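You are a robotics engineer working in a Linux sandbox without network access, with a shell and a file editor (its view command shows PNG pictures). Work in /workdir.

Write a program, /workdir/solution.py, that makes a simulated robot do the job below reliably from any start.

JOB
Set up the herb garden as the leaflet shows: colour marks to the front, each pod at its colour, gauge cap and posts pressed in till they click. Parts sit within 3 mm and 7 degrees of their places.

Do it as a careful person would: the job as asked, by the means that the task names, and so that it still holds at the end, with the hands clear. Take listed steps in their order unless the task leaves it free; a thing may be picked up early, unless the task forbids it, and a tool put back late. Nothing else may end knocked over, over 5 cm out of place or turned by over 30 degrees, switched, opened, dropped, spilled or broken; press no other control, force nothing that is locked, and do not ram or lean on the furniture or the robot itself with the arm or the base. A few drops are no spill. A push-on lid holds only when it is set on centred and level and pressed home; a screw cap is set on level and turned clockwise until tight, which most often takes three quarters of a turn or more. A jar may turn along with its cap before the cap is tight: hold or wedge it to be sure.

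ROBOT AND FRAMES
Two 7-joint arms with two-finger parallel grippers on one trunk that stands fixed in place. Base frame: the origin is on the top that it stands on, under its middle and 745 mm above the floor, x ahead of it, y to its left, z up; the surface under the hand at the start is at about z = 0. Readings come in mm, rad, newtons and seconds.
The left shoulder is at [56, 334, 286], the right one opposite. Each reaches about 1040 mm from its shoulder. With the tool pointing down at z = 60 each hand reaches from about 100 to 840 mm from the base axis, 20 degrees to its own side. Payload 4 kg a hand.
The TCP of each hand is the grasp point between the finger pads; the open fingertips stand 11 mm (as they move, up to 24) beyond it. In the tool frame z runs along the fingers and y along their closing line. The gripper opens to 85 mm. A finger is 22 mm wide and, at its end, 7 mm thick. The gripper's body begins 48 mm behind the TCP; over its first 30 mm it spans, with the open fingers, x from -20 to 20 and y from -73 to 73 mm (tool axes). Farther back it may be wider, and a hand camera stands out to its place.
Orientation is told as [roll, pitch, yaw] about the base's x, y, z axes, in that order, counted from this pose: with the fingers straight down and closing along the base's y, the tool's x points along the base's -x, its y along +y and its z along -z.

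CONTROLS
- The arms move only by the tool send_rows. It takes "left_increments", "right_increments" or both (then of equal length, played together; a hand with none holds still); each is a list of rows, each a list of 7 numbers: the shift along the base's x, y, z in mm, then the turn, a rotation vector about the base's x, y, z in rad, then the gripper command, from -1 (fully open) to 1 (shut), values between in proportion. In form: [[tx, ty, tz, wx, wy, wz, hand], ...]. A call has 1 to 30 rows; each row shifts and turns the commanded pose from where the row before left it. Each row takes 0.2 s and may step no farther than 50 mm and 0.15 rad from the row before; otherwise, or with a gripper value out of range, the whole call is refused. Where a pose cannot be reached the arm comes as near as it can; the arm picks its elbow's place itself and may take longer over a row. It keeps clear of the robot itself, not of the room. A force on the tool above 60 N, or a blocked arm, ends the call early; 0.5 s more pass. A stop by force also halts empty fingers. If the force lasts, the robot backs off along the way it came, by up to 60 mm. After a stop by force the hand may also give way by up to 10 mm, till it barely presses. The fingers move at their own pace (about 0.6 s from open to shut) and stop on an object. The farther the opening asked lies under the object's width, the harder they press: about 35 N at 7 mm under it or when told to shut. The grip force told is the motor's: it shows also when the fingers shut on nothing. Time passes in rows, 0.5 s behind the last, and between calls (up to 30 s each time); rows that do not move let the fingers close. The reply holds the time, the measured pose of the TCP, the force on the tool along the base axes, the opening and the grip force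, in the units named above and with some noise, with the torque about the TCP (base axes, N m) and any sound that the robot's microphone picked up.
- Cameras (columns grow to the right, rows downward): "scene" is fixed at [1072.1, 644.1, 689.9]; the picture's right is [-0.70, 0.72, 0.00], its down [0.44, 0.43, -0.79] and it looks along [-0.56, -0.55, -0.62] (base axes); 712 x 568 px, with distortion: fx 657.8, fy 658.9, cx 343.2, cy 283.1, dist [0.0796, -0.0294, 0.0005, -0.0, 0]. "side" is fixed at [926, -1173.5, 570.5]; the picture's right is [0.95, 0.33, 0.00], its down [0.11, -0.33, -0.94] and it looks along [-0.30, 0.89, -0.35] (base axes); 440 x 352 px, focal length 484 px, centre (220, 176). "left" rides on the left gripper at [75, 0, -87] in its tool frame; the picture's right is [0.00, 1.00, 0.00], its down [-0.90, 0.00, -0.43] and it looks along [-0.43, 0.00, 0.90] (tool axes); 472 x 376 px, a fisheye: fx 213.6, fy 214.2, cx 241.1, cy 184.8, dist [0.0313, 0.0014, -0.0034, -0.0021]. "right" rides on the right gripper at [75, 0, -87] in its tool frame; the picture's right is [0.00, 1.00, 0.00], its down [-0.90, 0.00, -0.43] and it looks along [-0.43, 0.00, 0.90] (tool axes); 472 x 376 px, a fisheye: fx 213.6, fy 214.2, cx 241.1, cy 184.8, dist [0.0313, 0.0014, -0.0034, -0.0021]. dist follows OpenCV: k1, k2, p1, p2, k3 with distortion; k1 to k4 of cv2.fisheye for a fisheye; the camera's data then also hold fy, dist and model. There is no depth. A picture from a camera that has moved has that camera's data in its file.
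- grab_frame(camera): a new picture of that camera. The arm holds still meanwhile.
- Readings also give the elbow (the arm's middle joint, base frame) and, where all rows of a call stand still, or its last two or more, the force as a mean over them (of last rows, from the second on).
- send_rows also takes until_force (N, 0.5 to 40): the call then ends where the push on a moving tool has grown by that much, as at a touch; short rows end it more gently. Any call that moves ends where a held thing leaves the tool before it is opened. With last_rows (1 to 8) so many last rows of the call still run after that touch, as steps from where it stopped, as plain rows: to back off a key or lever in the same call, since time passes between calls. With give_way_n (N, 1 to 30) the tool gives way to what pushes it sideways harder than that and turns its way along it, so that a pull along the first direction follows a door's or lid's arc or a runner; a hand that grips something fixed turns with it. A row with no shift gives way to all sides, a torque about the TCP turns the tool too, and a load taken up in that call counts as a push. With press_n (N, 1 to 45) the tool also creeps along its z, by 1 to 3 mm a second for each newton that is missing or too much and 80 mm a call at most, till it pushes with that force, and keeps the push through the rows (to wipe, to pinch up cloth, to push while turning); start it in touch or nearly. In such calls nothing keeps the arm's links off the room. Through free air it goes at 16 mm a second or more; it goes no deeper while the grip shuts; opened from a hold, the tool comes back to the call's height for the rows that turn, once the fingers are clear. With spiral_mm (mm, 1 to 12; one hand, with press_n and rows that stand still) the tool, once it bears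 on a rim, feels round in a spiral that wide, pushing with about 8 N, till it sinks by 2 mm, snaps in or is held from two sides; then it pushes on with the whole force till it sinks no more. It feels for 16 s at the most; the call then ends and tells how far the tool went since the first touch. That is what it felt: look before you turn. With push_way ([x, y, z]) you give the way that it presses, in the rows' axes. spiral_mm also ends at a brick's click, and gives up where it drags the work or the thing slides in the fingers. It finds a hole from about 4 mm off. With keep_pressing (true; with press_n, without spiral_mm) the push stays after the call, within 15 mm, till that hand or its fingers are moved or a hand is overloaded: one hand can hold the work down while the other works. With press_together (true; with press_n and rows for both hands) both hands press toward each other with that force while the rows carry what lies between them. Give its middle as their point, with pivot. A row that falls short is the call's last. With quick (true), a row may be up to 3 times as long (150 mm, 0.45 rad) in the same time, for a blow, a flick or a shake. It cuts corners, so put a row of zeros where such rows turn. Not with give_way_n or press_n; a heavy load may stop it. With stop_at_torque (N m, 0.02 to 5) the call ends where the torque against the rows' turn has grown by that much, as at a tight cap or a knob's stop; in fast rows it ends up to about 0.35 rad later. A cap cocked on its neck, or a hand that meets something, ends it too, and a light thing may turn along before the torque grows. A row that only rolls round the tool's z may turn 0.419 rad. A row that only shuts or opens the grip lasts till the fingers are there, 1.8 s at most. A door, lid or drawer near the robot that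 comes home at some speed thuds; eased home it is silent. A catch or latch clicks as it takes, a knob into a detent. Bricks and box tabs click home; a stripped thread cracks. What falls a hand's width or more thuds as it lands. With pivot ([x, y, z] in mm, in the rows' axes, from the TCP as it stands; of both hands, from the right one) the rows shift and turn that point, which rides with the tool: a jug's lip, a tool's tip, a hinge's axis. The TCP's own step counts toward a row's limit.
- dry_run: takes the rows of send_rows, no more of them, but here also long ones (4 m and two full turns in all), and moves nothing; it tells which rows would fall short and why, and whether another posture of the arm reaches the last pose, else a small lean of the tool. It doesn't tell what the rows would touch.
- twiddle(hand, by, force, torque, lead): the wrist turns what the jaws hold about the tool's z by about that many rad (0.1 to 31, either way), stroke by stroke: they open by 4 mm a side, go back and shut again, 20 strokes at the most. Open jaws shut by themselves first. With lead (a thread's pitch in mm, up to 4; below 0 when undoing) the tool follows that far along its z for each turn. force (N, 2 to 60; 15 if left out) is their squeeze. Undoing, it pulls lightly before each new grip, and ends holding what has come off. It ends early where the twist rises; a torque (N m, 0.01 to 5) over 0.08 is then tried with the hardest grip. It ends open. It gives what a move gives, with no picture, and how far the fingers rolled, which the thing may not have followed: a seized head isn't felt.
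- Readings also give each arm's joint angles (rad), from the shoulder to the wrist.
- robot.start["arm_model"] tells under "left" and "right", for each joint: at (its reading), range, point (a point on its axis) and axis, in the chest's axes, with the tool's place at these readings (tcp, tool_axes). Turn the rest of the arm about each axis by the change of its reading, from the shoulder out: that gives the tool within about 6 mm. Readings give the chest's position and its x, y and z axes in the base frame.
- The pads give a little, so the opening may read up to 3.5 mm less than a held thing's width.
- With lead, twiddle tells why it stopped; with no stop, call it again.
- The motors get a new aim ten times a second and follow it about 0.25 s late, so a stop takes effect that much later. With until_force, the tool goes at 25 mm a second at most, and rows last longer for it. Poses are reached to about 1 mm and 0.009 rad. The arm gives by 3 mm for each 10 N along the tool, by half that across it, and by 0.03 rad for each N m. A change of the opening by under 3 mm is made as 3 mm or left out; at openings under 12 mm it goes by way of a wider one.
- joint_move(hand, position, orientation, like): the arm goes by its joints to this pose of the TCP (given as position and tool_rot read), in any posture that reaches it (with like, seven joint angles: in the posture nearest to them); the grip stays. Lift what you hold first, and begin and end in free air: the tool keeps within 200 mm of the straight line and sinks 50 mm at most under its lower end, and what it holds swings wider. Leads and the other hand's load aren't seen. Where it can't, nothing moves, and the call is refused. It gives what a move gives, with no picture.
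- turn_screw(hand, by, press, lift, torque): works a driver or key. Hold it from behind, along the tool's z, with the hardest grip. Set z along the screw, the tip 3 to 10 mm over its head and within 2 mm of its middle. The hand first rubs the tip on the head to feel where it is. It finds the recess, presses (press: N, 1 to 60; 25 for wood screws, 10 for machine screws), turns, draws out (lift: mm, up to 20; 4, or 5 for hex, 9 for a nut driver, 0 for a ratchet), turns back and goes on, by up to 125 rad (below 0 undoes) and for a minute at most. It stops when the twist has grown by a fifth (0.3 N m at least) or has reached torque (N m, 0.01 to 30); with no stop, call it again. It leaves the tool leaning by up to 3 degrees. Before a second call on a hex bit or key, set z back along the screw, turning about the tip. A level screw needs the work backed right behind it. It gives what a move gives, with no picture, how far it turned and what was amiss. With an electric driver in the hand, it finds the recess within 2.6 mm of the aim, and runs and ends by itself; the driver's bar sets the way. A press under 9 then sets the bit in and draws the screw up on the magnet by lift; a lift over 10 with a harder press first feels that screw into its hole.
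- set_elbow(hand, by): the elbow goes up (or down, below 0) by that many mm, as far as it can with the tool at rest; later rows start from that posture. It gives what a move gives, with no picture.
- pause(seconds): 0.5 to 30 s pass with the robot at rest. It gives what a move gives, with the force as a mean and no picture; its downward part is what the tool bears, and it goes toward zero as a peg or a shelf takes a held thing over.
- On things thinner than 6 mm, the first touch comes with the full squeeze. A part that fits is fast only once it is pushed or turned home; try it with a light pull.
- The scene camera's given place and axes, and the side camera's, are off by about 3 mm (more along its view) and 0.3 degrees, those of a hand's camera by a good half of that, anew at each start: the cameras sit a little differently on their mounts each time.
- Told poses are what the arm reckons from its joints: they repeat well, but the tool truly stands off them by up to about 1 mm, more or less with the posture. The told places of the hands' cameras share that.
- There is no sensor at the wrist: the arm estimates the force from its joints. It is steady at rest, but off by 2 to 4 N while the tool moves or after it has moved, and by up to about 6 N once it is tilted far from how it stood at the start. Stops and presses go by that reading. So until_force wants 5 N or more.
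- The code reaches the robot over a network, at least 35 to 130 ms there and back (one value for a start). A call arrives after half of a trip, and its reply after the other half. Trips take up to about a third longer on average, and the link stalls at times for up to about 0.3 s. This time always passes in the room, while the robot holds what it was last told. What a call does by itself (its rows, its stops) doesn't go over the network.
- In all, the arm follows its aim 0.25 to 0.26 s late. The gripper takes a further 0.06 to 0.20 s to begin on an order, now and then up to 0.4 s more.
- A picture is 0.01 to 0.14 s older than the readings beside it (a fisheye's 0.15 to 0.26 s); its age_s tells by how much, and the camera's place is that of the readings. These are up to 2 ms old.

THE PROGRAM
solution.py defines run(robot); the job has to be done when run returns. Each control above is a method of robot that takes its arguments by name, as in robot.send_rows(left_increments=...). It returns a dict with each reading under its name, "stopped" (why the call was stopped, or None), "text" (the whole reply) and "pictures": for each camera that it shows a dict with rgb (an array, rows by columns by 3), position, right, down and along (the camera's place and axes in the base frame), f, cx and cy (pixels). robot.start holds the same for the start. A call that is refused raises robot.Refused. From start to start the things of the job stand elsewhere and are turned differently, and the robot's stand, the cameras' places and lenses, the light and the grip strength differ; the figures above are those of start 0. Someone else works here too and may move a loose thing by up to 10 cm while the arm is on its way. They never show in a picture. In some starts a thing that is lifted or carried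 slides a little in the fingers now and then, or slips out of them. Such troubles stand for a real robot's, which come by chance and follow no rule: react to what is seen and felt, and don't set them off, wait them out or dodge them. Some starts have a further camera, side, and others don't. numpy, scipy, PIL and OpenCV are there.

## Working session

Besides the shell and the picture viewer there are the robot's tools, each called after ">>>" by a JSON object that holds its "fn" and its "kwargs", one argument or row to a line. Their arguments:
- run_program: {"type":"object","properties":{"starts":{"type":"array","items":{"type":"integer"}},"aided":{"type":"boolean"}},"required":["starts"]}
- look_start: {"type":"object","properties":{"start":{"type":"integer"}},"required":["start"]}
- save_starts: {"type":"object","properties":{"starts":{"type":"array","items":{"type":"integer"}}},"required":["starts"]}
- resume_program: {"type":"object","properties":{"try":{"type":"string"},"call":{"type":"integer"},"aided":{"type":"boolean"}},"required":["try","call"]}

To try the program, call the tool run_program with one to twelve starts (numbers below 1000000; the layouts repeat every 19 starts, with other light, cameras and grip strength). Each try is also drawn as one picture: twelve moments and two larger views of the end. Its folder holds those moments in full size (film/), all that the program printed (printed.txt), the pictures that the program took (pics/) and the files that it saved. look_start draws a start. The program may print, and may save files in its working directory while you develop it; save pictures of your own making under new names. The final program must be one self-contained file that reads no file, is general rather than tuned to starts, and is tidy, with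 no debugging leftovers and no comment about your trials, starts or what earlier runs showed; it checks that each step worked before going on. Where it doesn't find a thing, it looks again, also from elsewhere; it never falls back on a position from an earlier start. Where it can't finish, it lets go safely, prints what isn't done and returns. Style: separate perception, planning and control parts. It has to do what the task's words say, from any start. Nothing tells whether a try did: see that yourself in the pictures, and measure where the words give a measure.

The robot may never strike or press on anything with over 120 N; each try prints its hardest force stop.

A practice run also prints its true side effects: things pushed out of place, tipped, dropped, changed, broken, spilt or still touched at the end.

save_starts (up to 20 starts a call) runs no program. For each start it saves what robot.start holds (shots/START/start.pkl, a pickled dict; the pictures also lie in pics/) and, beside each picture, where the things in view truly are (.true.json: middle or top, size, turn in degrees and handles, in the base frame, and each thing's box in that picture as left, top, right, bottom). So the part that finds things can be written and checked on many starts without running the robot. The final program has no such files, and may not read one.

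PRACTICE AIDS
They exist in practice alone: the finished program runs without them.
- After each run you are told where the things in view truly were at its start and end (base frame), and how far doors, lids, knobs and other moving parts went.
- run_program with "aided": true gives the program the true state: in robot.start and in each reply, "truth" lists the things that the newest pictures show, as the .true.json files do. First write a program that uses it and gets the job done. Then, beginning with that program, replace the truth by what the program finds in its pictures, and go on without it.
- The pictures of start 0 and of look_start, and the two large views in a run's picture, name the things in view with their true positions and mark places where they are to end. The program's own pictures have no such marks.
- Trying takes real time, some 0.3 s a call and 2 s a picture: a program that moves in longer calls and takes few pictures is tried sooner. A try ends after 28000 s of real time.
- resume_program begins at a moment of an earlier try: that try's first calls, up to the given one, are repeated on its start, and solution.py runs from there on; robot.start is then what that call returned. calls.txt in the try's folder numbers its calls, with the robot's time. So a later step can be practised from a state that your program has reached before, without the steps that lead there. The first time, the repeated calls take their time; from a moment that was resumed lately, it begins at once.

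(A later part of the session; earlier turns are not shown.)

```bash
cd /workdir && echo '{}' > dev/cfg.json && wc -l src/*.py && cat src/10_head.py src/20_models.py
```

```text
   136 src/10_head.py
   158 src/20_models.py
   254 src/30_view.py
   222 src/40_search.py
   289 src/50_scene.py
   329 src/60_plan.py
   202 src/70_control.py
   515 src/80_job.py
  2105 total
"""Assembles the worktop herb garden in the leaflet's order.

Sections: geometry, models (parts and hand), perception, planning, control, job.
Units are mm, rad and N. A pose is a 4 x 4 matrix in the base frame. A part's
frame has its origin in the middle of its underside and z upward; the front of
the tank and of the deck is their -y side.
"""
import copy
from contextlib import suppress
from dataclasses import dataclass, field
from itertools import combinations, permutations, product

import cv2
import numpy as np
from scipy import ndimage
from scipy.spatial.transform import Rotation

# ---------------------------------------------------------------------------
# Geometry
# ---------------------------------------------------------------------------

UP = np.array([0.0, 0.0, 1.0])
FINGERS_DOWN = np.diag([-1.0, 1.0, -1.0])


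def unit(v):
    return v / (np.linalg.norm(v, axis=-1, keepdims=True) + 1e-12)


def wrap(angle):
    return (angle + np.pi) % (2 * np.pi) - np.pi


def turn(vector):
    return Rotation.from_rotvec(vector).as_matrix()


def turn_between(first, second):
    """Rotation vector that takes the orientation `first` to `second`."""
    return Rotation.from_matrix(second[:3, :3] @ first[:3, :3].T).as_rotvec()


def make_pose(position, rotation=np.eye(3)):
    pose = np.eye(4)
    pose[:3, :3], pose[:3, 3] = rotation, position
    return pose


def turned(vector):
    return make_pose([0, 0, 0], turn(vector))


def level_pose(x, y, z, yaw=0.0):
    return make_pose([x, y, z], turn(UP * yaw))


def inverse(pose):
    return make_pose(-pose[:3, :3].T @ pose[:3, 3], pose[:3, :3].T)


def squared(pose):
    """The pose without the rounding errors that products of poses pile up."""
    return make_pose(pose[:3, 3], Rotation.from_matrix(pose[:3, :3]).as_matrix())


def levelled(pose, z):
    return level_pose(pose[0, 3], pose[1, 3], z, yaw_of(pose))


def transform(pose, points):
    return np.asarray(points, float) @ pose[:3, :3].T + pose[:3, 3]


def shifted(pose, offset):
    return make_pose(pose[:3, 3] + offset, pose[:3, :3])


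def yaw_of(pose):
    return np.arctan2(pose[1, 0], pose[0, 0])


def lean_of(pose):
    return np.arccos(np.clip(pose[2, 2], -1, 1))


def heading_of(direction):
    return np.arctan2(direction[1], direction[0])


def lattice(*axes):
    """All combinations of the given coordinates, one point a row."""
    return np.stack(np.meshgrid(*axes, indexing="ij"), -1).reshape(-1, len(axes)).astype(float)


def circle(radius, z, x=0.0, y=0.0, count=48):
    angle = np.arange(count) * 2 * np.pi / count
    return np.stack([x + radius * np.cos(angle), y + radius * np.sin(angle), np.full(count, float(z))], 1)


def rectangle(length, width, z, x=0.0, y=0.0):
    return np.array([[x + a * length / 2, y + b * width / 2, z] for a, b in ((1, -1), (1, 1), (-1, 1), (-1, -1))])


def outside_distance(excess):
    """Signed distance from how far a point exceeds a solid's extents (last axis)."""
    return np.linalg.norm(np.maximum(excess, 0), axis=-1) + np.minimum(excess.max(-1), 0)


class Box:
    """A cuboid. `tone` is +1 for things lighter than what is round them, -1 for darker ones."""

    def __init__(self, length, width, bottom, top, tone=0):
        self.middle = np.array([0, 0, (bottom + top) / 2])
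        self.half = np.array([length, width, top - bottom]) / 2
        self.vertices = self.middle + self.half * lattice((-1, 1), (-1, 1), (-1, 1))
        self.tone = tone

    def distance(self, points):
        return outside_distance(np.abs(points - self.middle) - self.half)


class Lathe:
    """A convex solid of revolution, from (height, radius) pairs."""

    def __init__(self, *profile, tone=0):
        self.heights, self.radii = np.array(profile, float).T
        self.vertices = np.vstack([circle(radius, z) for z, radius in profile])
        self.tone = tone

    def distance(self, points):
        z = points[..., 2]
        radial = np.hypot(points[..., 0], points[..., 1]) - np.interp(z, self.heights, self.radii)
        axial = np.maximum(self.heights[0] - z, z - self.heights[-1])
        return outside_distance(np.stack([radial, axial], -1))


# ---------------------------------------------------------------------------
# Models: the parts
# ---------------------------------------------------------------------------

@dataclass
class Shape:
    """Convex solids, and closed lines that show on their top faces, each with its inside's tone."""
    solids: list
    lines: list = field(default_factory=list)
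    width: float = 0.0          # across the jaws
    grip_height: float = 0.0    # the fingertips reach down to here
    squeeze: float = 3.0        # the jaws are asked for this much under the width
    round: bool = True
    softness: float = 0.0       # its outline is blurred over about this much
    lying: float = np.pi / 2    # its lean when it lies on its side

    def __post_init__(self):
        self.vertices = np.vstack([solid.vertices for solid in self.solids])
        self.height = self.vertices[:, 2].max()
        self.middle = UP * self.height / 2
        self.radius = np.linalg.norm(self.vertices - self.middle, axis=1).max()

    def distance(self, points):
        return np.min([solid.distance(points) for solid in self.solids], axis=0)

    def resting(self, lean):
        """Its pose when it is tipped toward +x by `lean` and rests on z = 0, with its middle over the origin."""
        pose = turned([0, lean, 0])
        return shifted(pose, [-transform(pose, self.middle)[0], 0, -transform(pose, self.vertices)[:, 2].min()])

    def nearest_rest(self, pose, floor):
        """For a round shape: the lean (standing, lying or upside down) and the level place nearest to the pose."""
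        lean = min((0.0, self.lying, np.pi), key=lambda lean: abs(lean - lean_of(pose)))
        heading = heading_of(pose[:3, 1]) - np.pi / 2 if lean != self.lying else heading_of(pose[:3, 2])
        return lean, level_pose(*transform(pose, self.middle)[:2], floor, heading)


def mark_line(x):
    corners = [circle(5, DECK_THICKNESS, x + 13.5 * a, MARK_Y + 3 * b, 16) for a, b in lattice((-1, 1), (-1, 1))]
    corners = np.vstack(corners)
    return corners[cv2.convexHull(corners[:, :2].astype(np.float32), returnPoints=False)[:, 0]]


TANK_HEIGHT = 70.0
TANK_FLOOR = 4.0
LEDGE_HEIGHT = 62.0
POST_XS = (-148.5, 148.5)
DECK_THICKNESS = 8.0
HOLE_XS = (-104.0, -47.0, 47.0, 104.0)
MARK_Y = -37.0
TRAY_FLOOR = 4.0

TANK = Shape([Box(330, 112, 0, TANK_HEIGHT, 1)],
             [(rectangle(330, 112, TANK_HEIGHT), 1), (rectangle(264, 100, TANK_HEIGHT), -1)]
             + [(circle(6.6, TANK_HEIGHT, x), -1) for x in POST_XS], round=False)
DECK = Shape([Box(263, 99, 0, DECK_THICKNESS, None), Lathe((DECK_THICKNESS, 13), (24, 13), tone=None)],
             [(rectangle(263, 99, DECK_THICKNESS), 0)]
             + [(circle(18.25, DECK_THICKNESS, x), 0) for x in HOLE_XS] + [(mark_line(x), -1) for x in HOLE_XS],
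             width=26, grip_height=10, squeeze=8, round=False)
GARDEN = Shape(TANK.solids, [line for line in TANK.lines if line is not TANK.lines[1]]
               + [(loop + UP * LEDGE_HEIGHT, tone) for loop, tone in DECK.lines], round=False)
FLOAT = Shape([Lathe((0, 8), (1, 9), (70, 9), tone=1), Lathe((70, 9), (94, 9))], [(circle(9, 94), 0)],
              width=18, grip_height=83)
CAP = Shape([Lathe((0, 16.3), (41, 16.2)), Lathe((41, 15.8), (44, 15.7), (44.7, 15))], width=32, grip_height=24, squeeze=8)
BASKET = Shape([Lathe((0, 14), (32, 18.4), tone=-1), Lathe((32, 21.6), (41.5, 21.6), (45, 20.2), tone=-1)],
               [(circle(17.7, 45), -1)], width=43, grip_height=34, lying=1.34)
POD = Shape([Lathe((0, 10.6), (40, 14.6)), Lathe((40, 14.3), (54, 14.3))], [(circle(14.3, 54), 0)],
            width=28.6, grip_height=44.5, lying=1.47)
DOME = Shape([Lathe((0, 23.6), (28, 22.7), (34, 22), (39, 16.3), (42.5, 9.5), (44, 0.5))],
             width=49, grip_height=12, squeeze=4, softness=1.6, lying=1.6)
DOME_SHELL = Shape([Lathe((0, 24.2), (28, 24), (32, 22.8), (36, 20), (39, 16.6), (41.5, 12.2), (43, 7.9), (44, 0.5))])
POST = Shape([Lathe((0, 5.5), (1, 6), (20, 6), tone=-1), Lathe((20, 9), (164, 9)), Lathe((164, 6), (172, 6), (176, 4))],
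             width=18, grip_height=134, squeeze=8)
LAMP = Shape([Box(324, 48, 0, 20, 1)], [(rectangle(324, 48, 20), 1)], width=48, grip_height=3, squeeze=8, round=False)
LEAFLET_LEAN = 0.48
LEAFLET = Shape([Box(430, 304, -3, 0, 1)], round=False)


class Body:
    """A thing in the room. It rides with its parent, which is another body or a hand."""

    def __init__(self, name, shape, pose):
        self.name, self.shape = name, shape
        self.parent, self.local = None, pose

    @property
    def pose(self):
        return self.local if self.parent is None else self.parent.pose @ self.local

    @pose.setter
    def pose(self, pose):
        self.local = squared(pose if self.parent is None else inverse(self.parent.pose) @ pose)

    @property
    def middle(self):
        return transform(self.pose, self.shape.middle)

    @property
    def fallen(self):
        return self.shape.round and lean_of(self.pose) > 0.7

    def attach(self, parent):
        pose, self.parent = self.pose, parent
        self.pose = pose

    def distance(self, points):
        return self.shape.distance(transform(inverse(self.pose), points))

    def hides(self, points, eye):
        """Which of the points lie behind this body."""
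        span = np.linalg.norm(eye - points, axis=1)
        sight, offset = unit(eye - points), self.middle - points
        nearest = (offset * sight).sum(1)
        hidden = np.linalg.norm(offset - sight * nearest[:, None], axis=1) < self.shape.radius + 2
        if hidden.any():
            steps = nearest[hidden, None] + self.shape.radius * np.linspace(-1, 1, 28)
            rays = points[hidden, None] + sight[hidden, None] * np.clip(steps, 4, span[hidden, None])[..., None]
            hidden[hidden] = self.distance(rays).min(1) < 1.0
        return hidden


# ---------------------------------------------------------------------------
# Models: the hand, in its tool frame
# ---------------------------------------------------------------------------

FULL_OPENING = 85.0
PAD_HALF_WIDTH = 11.0
WRIST_LENGTH = 310.0
UPPER_ARM, FOREARM, LINK_RADIUS = 421.0, 314.0, 48.0


def tip_depth(opening):
    """How far the fingertips stand beyond the TCP."""
    return np.sqrt(57.0 ** 2 - (opening / 2 - 5.5) ** 2) - 32.7


def hand_blocks(opening):
    """The corners of the convex pieces of the hand that its own camera sees."""
    gap, tip = opening / 2, tip_depth(opening)
    pieces = [np.vstack([lattice((-11, 11), (gap, gap + 7.5), (tip,)),
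                         lattice((-11, 11), (gap, gap + 14.5), (tip - 5, tip - 40))]),
              np.vstack([lattice((-15, 15), (gap + 2, gap + 22), (tip - 37,)),
                         lattice((-20, 20), (gap, gap + 33), (tip - 46,)), lattice((-20, 20), (6, 74), (-85,))])]
    return pieces + [piece * [1, -1, 1] for piece in pieces] + [lattice((-20, 20), (-30, 30), (-54, -90))]


def hand_balls(opening):
    """The hand and the wrist as balls: rows of x, y, z and radius."""
    gap, tip = opening / 2, tip_depth(opening)
    side = np.vstack([lattice((-11, 0, 11), (gap, gap + 7.5), (tip, tip - 12, tip - 26), (0,)),
                      lattice((-11, 0, 11), (gap + 14,), (tip - 5, tip - 18, tip - 32), (0,)),
                      [[0, gap + 17, tip - 52, 15], [0, gap / 2 + 36, tip / 2 - 66, 15], [0, 53, -80, 15],
                       [0, gap / 2 + 12, -60, 20], [0, 18, -72, 24], [60, 28, -158, 24]]])
    middle = [[0, 0, -115, 41], [-42, 0, -103, 26], [82, 0, -101, 23], [55, 0, -117, 12], [60, 0, -158, 24]]
    wrist = [[0, 0, z, 46] for z in np.linspace(-160, -WRIST_LENGTH - 20, 5)]
    return np.vstack([side, side * [1, -1, 1, 1], middle, wrist])
```

```bash
cd /workdir && cat src/60_plan.py
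```

```text
# ---------------------------------------------------------------------------
# Planning: reach, clearance and routes
# ---------------------------------------------------------------------------

MAX_STRETCH = 718.0     # from the shoulder to the wrist
MIN_STRETCH = 290.0
MIN_RANGE = 170.0       # the same, measured level
MAX_TWIST = 2.5         # of the hand, counted from where its camera is on the side away from the shoulder
MAX_TILT = 1.1          # of the fingers from straight down
FAR = 40.0              # gaps wider than this are all alike
ROUTE_GAP = 20.0


def tool_rotation(heading, pitch=0.0):
    """Fingers down, turned about the vertical; a pitch above 0 points them toward the camera's side."""
    return turn(UP * heading) @ turn([0, pitch, 0]) @ FINGERS_DOWN


class Linkage:
    """The build of one arm, as far as planning needs it. Its methods take one pose or a stack of them."""

    def __init__(self, start, name):
        model = start["arm_model"][name]
        chest = make_pose(start["chest position"], np.array(start["chest axes"], float).T)
        self.shoulder = transform(chest, model["point"][1])
        self.twist_sign = -np.sign(np.dot(model["axis"][6], model["tool_axes"][2]))

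    def span(self, poses):
        return poses[..., :3, 3] - WRIST_LENGTH * poses[..., :3, 2] - self.shoulder

    def stretch(self, poses):
        return np.linalg.norm(self.span(poses), axis=-1)

    def range(self, poses):
        return np.linalg.norm(self.span(poses)[..., :2], axis=-1)

    def reaches(self, poses):
        return (self.stretch(poses) < MAX_STRETCH) & (self.stretch(poses) > MIN_STRETCH) & (self.range(poses) > MIN_RANGE)

    def bearing(self, poses):
        span = self.span(poses)
        return np.arctan2(span[..., 1], span[..., 0])

    def twist(self, poses, near=0.0):
        heading = np.arctan2(-poses[..., 0, 1], poses[..., 1, 1])
        return near + wrap(heading - self.bearing(poses) - np.pi - near)

    def heading(self, poses, near=0.0):
        """The tool's turn about the vertical, on the branch that the last joint can follow."""
        return self.bearing(poses) + np.pi + self.twist(poses, near)

    def links(self, poses):
        """Points along the upper arm and the forearm, with the elbow raised."""
        span, stretch = self.span(poses), np.minimum(self.stretch(poses), MAX_STRETCH)[..., None]
        ahead = unit(span)
        along = (UPPER_ARM ** 2 - FOREARM ** 2 + stretch ** 2) / (2 * stretch)
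        rise = 0.85 * np.sqrt(np.maximum(UPPER_ARM ** 2 - along ** 2, 0))
        elbow = along * ahead + rise * unit(UP - ahead * ahead[..., 2:])
        points = [elbow * share for share in np.linspace(0.2, 1, 9)]
        points += [elbow + (span - elbow) * share for share in np.linspace(0.2, 1, 5)]
        return self.shoulder + np.stack(points, -2)

    def line(self, first, last, shares, near=0.0):
        """Poses on the straight way between two poses; `near` is about the twist at the first."""
        headings = self.heading(first, near), self.heading(last)
        leans = [turn(-UP * heading) @ pose[:3, :3] for heading, pose in zip(headings, (first, last))]
        shares = np.asarray(shares, float)[:, None]
        poses = np.tile(np.eye(4), (len(shares), 1, 1))
        poses[:, :3, :3] = (turn(UP * (headings[0] + (headings[1] - headings[0]) * shares))
                            @ turn(turn_between(*leans) * shares) @ leans[0])
        poses[:, :3, 3] = first[:3, 3] + (last - first)[:3, 3] * shares
        return poses

    def steps(self, first, last, shift, angle, near=0.0):
        """How many steps of the given size the way takes."""
        poses = self.line(first, last, (0, 0.1), near)
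        return 10 * max(np.linalg.norm((poses[1] - poses[0])[:3, 3]) / shift, np.linalg.norm(turn_between(*poses)) / angle)


def ball_centres(poses, balls):
    return balls[:, :3] @ np.swapaxes(poses[..., :3, :3], -1, -2) + poses[..., None, :3, 3]


def gaps_to(centres, radii, bodies):
    """For each set of balls, the narrowest gap to the table and to each of the bodies (last axis)."""
    radii = np.broadcast_to(radii, centres.shape[:-1])
    gaps = [(centres[..., 2] - radii - TRAY_FLOOR).min(-1)]
    for body in bodies:
        near = np.linalg.norm(centres - body.middle, axis=-1) < body.shape.radius + radii + FAR
        gap = np.full(near.shape, FAR)
        gap[near] = body.distance(centres[near]) - radii[near]
        gaps.append(gap.min(-1))
    return np.minimum(np.stack(gaps, -1), FAR)


def hand_gaps(poses, balls, bodies):
    return gaps_to(ball_centres(poses, balls), balls[:, 3], bodies)


def link_gap(linkage, poses, bodies):
    tall = [body for body in bodies if body.middle[2] > 80]
    return gaps_to(linkage.links(poses), LINK_RADIUS, tall).min(-1)


def with_load(balls, shape, local):
    """The hand's balls together with points all over the box round a held shape."""
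    extents = zip(shape.vertices.min(0), shape.vertices.max(0))
    points = lattice(*(np.linspace(low, high, int((high - low) / 26) + 2) for low, high in extents))
    return np.vstack([balls, np.c_[transform(local, points), np.zeros(len(points))]])


def plan_route(linkage, start, goal, balls, bodies, near=0.0):
    """The shortest clear way: straight, or up, across (if need be, round) and down. None if there is none."""
    def clear(first, last, margin):
        count = int(linkage.steps(first, last, 18, 0.15, near if first is not bend else 0.0)) + 2
        poses = linkage.line(first, last, np.linspace(0, 1, count), near if first is not bend else 0.0)
        return (linkage.reaches(poses[1:]).all() and hand_gaps(poses, balls, bodies).min() >= margin
                and link_gap(linkage, poses[1:], bodies).min() > 0)

    def raised(pose):
        poses = np.array([shifted(pose, UP * rise) for rise in np.arange(0, 330, 22)])
        return poses[(hand_gaps(poses, balls, bodies).min(-1) >= ROUTE_GAP) & (linkage.stretch(poses) < MAX_STRETCH + 8)]

    bend = None
    if clear(start, goal, max(min(ROUTE_GAP, hand_gaps(np.array([start, goal]), balls, bodies).min() - 1), 8)):
        return [goal]
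    sideways = unit(np.cross(UP, (goal - start)[:3, 3]))
    options = [(first, last, aside) for first in raised(start) for last in raised(goal)
               for aside in (0, -90, 90, -180, 180)]
    options.sort(key=lambda o: o[0][2, 3] + o[1][2, 3] + 0.5 * abs(o[0][2, 3] - o[1][2, 3]) + 2 * abs(o[2]))
    for first, last, aside in options[:400]:
        bend = shifted(linkage.line(first, last, [0.5], near)[0], sideways * aside) if aside else None
        corners = [first, last] if bend is None else [first, bend, last]
        if all(clear(a, b, ROUTE_GAP - 2) for a, b in zip(corners, corners[1:])):
            return corners + [goal]
    return None


def plan_vantages(linkage, current, eye_in_tool, target, height, bodies, twist=None):
    """Clear poses of an open hand whose camera has the target well in view from `height`, the best first."""
    bearing = heading_of(target - linkage.shoulder)
    inward = -np.array([np.cos(bearing), np.sin(bearing), 0])
    wanted = np.clip(linkage.twist(current), -1.0, 1.0) if twist is None else twist
    poses, costs = [], []
    for change, back, rise, pitch in lattice((0, -0.4, 0.4, -0.9, 0.9), np.arange(-120, 200, 30), (0, 40, 90), (0, 0.3)):
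        rotation = tool_rotation(bearing + np.pi + wanted + change, pitch)
        sight = rotation @ [-0.17, 0, 1]
        poses.append(make_pose(target + sight * (height + rise) / sight[2] + inward * back - rotation @ eye_in_tool, rotation))
        costs.append(abs(back) + rise + 80 * abs(change) + 150 * pitch)
    poses = np.array(poses)
    usable = (linkage.stretch(poses) < MAX_STRETCH - 10) & (linkage.range(poses) > MIN_RANGE + 110)
    usable &= np.abs(linkage.twist(poses)) < MAX_TWIST
    usable[usable] = hand_gaps(poses[usable], hand_balls(FULL_OPENING), bodies).min(-1) > ROUTE_GAP + 5
    usable[usable] = link_gap(linkage, poses[usable], bodies) > 5
    return list(poses[usable][np.argsort(np.array(costs)[usable])])


def plan_overlooks(linkage, grasp, eye_in_tool, part, bodies):
    """Poses, turned like the grasp, from which the camera looks down on the part from close by."""
    aside = (transform(grasp, eye_in_tool) - part.middle) * [1, 1, 0]
    poses = np.array([shifted(grasp, UP * rise - aside * share) for rise in (70, 100, 130, 170, 210, 250)
                      for share in (0.9, 0.5, 0.0)])
    usable = linkage.reaches(poses) & (hand_gaps(poses, hand_balls(FULL_OPENING), bodies).min(-1) > ROUTE_GAP)
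    return list(poses[usable])


def plan_parking(linkage, current, busy, bodies):
    """A pose for an idle hand that keeps well away from the points `busy`; None if it is so already."""
    def distance(pose):
        own = np.vstack([ball_centres(pose, hand_balls(FULL_OPENING))[::3], linkage.links(pose)[6:]])
        return np.linalg.norm(own[:, None] - busy, axis=2).min()

    if distance(current) > 170:
        return None
    outward = np.sign(linkage.shoulder[1])
    poses = [make_pose(linkage.shoulder + [380 * np.cos(bearing), 380 * np.sin(bearing), 80], tool_rotation(bearing + np.pi))
             for bearing in outward * np.arange(0.2, 1.5, 0.2)]
    poses = [pose for pose in poses if hand_gaps(pose, hand_balls(FULL_OPENING), bodies).min() > ROUTE_GAP]
    return max(poses, key=lambda pose: min(distance(pose), 260))


# ---------------------------------------------------------------------------
# Planning: grasps
# ---------------------------------------------------------------------------

SPINS = np.arange(24) * np.pi / 12
PITCHES = (0.0, 0.2, -0.2, 0.4, -0.4, 0.6, -0.6)
SIDE_PITCHES = [sign * pitch for pitch in (0.6, 0.8, 1.0, 1.55, 2.15, 2.35, 2.55) for sign in (1, -1)]
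APPROACH_ROOM = 14.0    # the jaws come to a part this much wider than it is
RELEASE_ROOM = 9.0


def grip_frame(shape, spin, pitch):
    """The tool's pose in the frame of the part that it holds."""
    rotation = tool_rotation(spin, pitch)
    bite = min((shape.height - shape.grip_height) / 2, 16.0)
    height = shape.grip_height + bite * np.cos(pitch) + PAD_HALF_WIDTH * abs(np.sin(pitch))
    return make_pose(UP * height - rotation[:, 2] * (tip_depth(shape.width) - bite), rotation)


def side_grip_frame(shape, spin, pitch):
    """The same for a fallen part: the fingers come from its side and stop short of what it rests on."""
    rotation = tool_rotation(spin, pitch)
    bite = min((shape.width / 2 - 3 - PAD_HALF_WIDTH * abs(np.cos(pitch))) / abs(np.sin(pitch)), 6.0)
    return make_pose(UP * (shape.height - 16) - rotation[:, 2] * (tip_depth(shape.width) - bite), rotation)


def grip_depth(tool, part):
    """How far the fingertips reach down past the part's highest point."""
    tips = lattice((-PAD_HALF_WIDTH, PAD_HALF_WIDTH), (0,), (tip_depth(part.shape.width),))
    return transform(part.pose, part.shape.vertices)[:, 2].max() - transform(tool, tips)[:, 2].min()


def between_jaws(shape, seen, planned):
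    """A part's pose in the tool frame once the pads have centred it and squared it to themselves."""
    if not shape.round:
        return make_pose([seen[0, 3], planned[1, 3], seen[2, 3]], seen[:3, :3])
    axis = unit(seen[:3, 2] * [1, 0, 1])
    return make_pose(seen[:3, 3] * [1, 0, 1], turn(np.cross(seen[:3, 2], axis)) @ seen[:3, :3])


def work_costs(linkage, poses, lift, opening, bodies):
    """How awkward it is to work at each pose and to rise from it by `lift`; infinite where it cannot be done."""
    lifted = level_pose(0, 0, lift) @ poses
    stretch, twist = np.maximum(linkage.stretch(poses), linkage.stretch(lifted)), np.abs(linkage.twist(poses))
    tilt, jaws_level = np.arccos(np.clip(-poses[:, 2, 2], -1, 1)), np.abs(poses[:, 2, 1]) < 0.2
    usable = linkage.reaches(poses) & linkage.reaches(lifted) & (twist < MAX_TWIST) & (tilt < MAX_TILT) & jaws_level
    gaps = hand_gaps(poses[usable], hand_balls(opening), bodies)
    gaps[:, 0] += TRAY_FLOOR
    arm_gap = link_gap(linkage, poses[usable], bodies)
    costs = np.full(len(poses), np.inf)
    costs[usable] = np.where((gaps.min(1) > 0.5) & (arm_gap > 0),
                             4 * np.exp(-gaps / 5).sum(1) + 2 * np.exp(-arm_gap / 10), np.inf)
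    return (costs + 1.5 * ramp(stretch, 670, MAX_STRETCH) + ramp(twist, 1.6, MAX_TWIST)
            + 2 * ramp(linkage.range(poses), MIN_RANGE + 110, MIN_RANGE) + 1.5 * tilt + 3 * ramp(tilt, 0.7, MAX_TILT))


def like_poses(shape, pose):
    """The poses in which the shape looks as it does in this one."""
    turns = SPINS if shape.round else SPINS[::12] if shape is LAMP else SPINS[:1]
    return np.array([pose @ level_pose(0, 0, 0, angle) for angle in turns])


def plan_setting(linkage, current, shape, grip, goal, entry, drop, bodies):
    """The best way round for a part held with this grip to come to its goal, or to `drop` above it; None if there is none."""
    goals = like_poses(shape, goal)
    for rise in (0, drop):
        tools = level_pose(0, 0, rise) @ goals @ grip
        costs = work_costs(linkage, tools, entry + 40, shape.width + RELEASE_ROOM, bodies)
        costs += 0.15 * np.abs(linkage.twist(tools) - linkage.twist(current))
        if np.isfinite(costs.min()):
            return goals[np.argmin(costs)]
    return None


def plan_presses(linkage, current, top, bodies):
    """Poses in which the shut fingertips bear on the point `top`, the best first."""
    poses, costs = [], []
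    for change, pitch in product((0, 0.5, -0.5, 1.0, -1.0, 1.6, -1.6), PITCHES):
        rotation = tool_rotation(linkage.heading(current) + change, pitch)
        lowest = -np.sign(np.round(rotation[2, 0], 3)) * (PAD_HALF_WIDTH - 2)
        poses.append(make_pose(top - rotation @ [lowest, 0, tip_depth(0)], rotation))
        costs.append(0.3 * abs(change) + 15 * abs(pitch))
    costs = costs + work_costs(linkage, np.array(poses), 25, 0, bodies)
    return [poses[index] for index in np.argsort(costs) if np.isfinite(costs[index])]


@dataclass
class Transfer:
    """One way to move a part: the hand, the tool's pose in the part's frame, and the part's pose at the end."""
    part: Body
    hand: str
    grip: np.ndarray
    goal: np.ndarray
    cost: float


def plan_transfers(linkages, part, goal, entry, bodies):
    """Ways to take the part and to set it down at the goal, the best first."""
    shape, goals, transfers = part.shape, like_poses(part.shape, goal), []
    spins = SPINS[::12] if shape is LAMP else SPINS
    frame, pitches = (side_grip_frame, SIDE_PITCHES) if part.fallen else (grip_frame, PITCHES)
    for (hand, linkage), pitch in product(linkages.items(), pitches):
        grips = np.array([frame(shape, spin, pitch) for spin in spins])
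        picks, places = part.pose @ grips, goals[None] @ grips[:, None]
        pick_costs = work_costs(linkage, picks, 75, min(shape.width + APPROACH_ROOM, FULL_OPENING), bodies)
        if not np.isfinite(pick_costs).any():
            continue
        if shape.round:
            costs = work_costs(linkage, places[0], entry + 40, shape.width + RELEASE_ROOM, bodies)
            place_costs = np.array([np.roll(costs, -index) for index in range(len(spins))])
        else:
            place_costs = work_costs(linkage, places.reshape(-1, 4, 4), entry + 40, shape.width + RELEASE_ROOM,
                                     bodies).reshape(len(spins), -1)
        costs = pick_costs[:, None] + place_costs + abs(pitch) * (not part.fallen)
        costs += 0.15 * np.abs(linkage.twist(places) - linkage.twist(picks)[:, None])
        if shape is DECK:
            costs += np.cos(spins)[:, None] ** 2
        transfers += [Transfer(part, hand, grips[i], goals[j], costs[i, j]) for i, j in enumerate(costs.argmin(1))
                      if np.isfinite(costs[i, j])]
    return sorted(transfers, key=lambda transfer: transfer.cost)


def plan_stopovers(linkages, part, places, bodies):
    """Ways to stand a fallen part up at one of the places or, failing that, to lay it so that it can be stood up."""
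    shape = part.shape
    raising = np.array([side_grip_frame(shape, spin, pitch) for spin in (0, np.pi) for pitch in (0.8, -0.8)])

    def handy(pose):
        return (min(body.distance(transform(pose, shape.vertices)).min() for body in bodies) > 10
                and min(work_costs(linkage, pose @ raising, 75, shape.width + APPROACH_ROOM, bodies).min()
                        for linkage in linkages.values()) < 7)

    lying = (place @ turned(UP * heading) @ shape.resting(shape.lying) for place in places for heading in SPINS[::3])
    for goals in ([] if shape is POST else places, filter(handy, lying)):
        transfers = [transfer for goal in goals for transfer in plan_transfers(linkages, part, goal, 0, bodies)[:3]]
        if transfers:
            return transfers
    return []


def plan_withdrawal(linkage, current, least, balls, bodies):
    """How far a hand has to rise, by `least` or more, to be clear of everything."""
    rises = least + np.arange(0, 200, 8.0)
    poses = np.array([shifted(current, UP * rise) for rise in rises])
    enough = (hand_gaps(poses, balls, bodies).min(-1) > 12) | (linkage.stretch(poses) > MAX_STRETCH)
    return rises[np.argmax(enough)]
```

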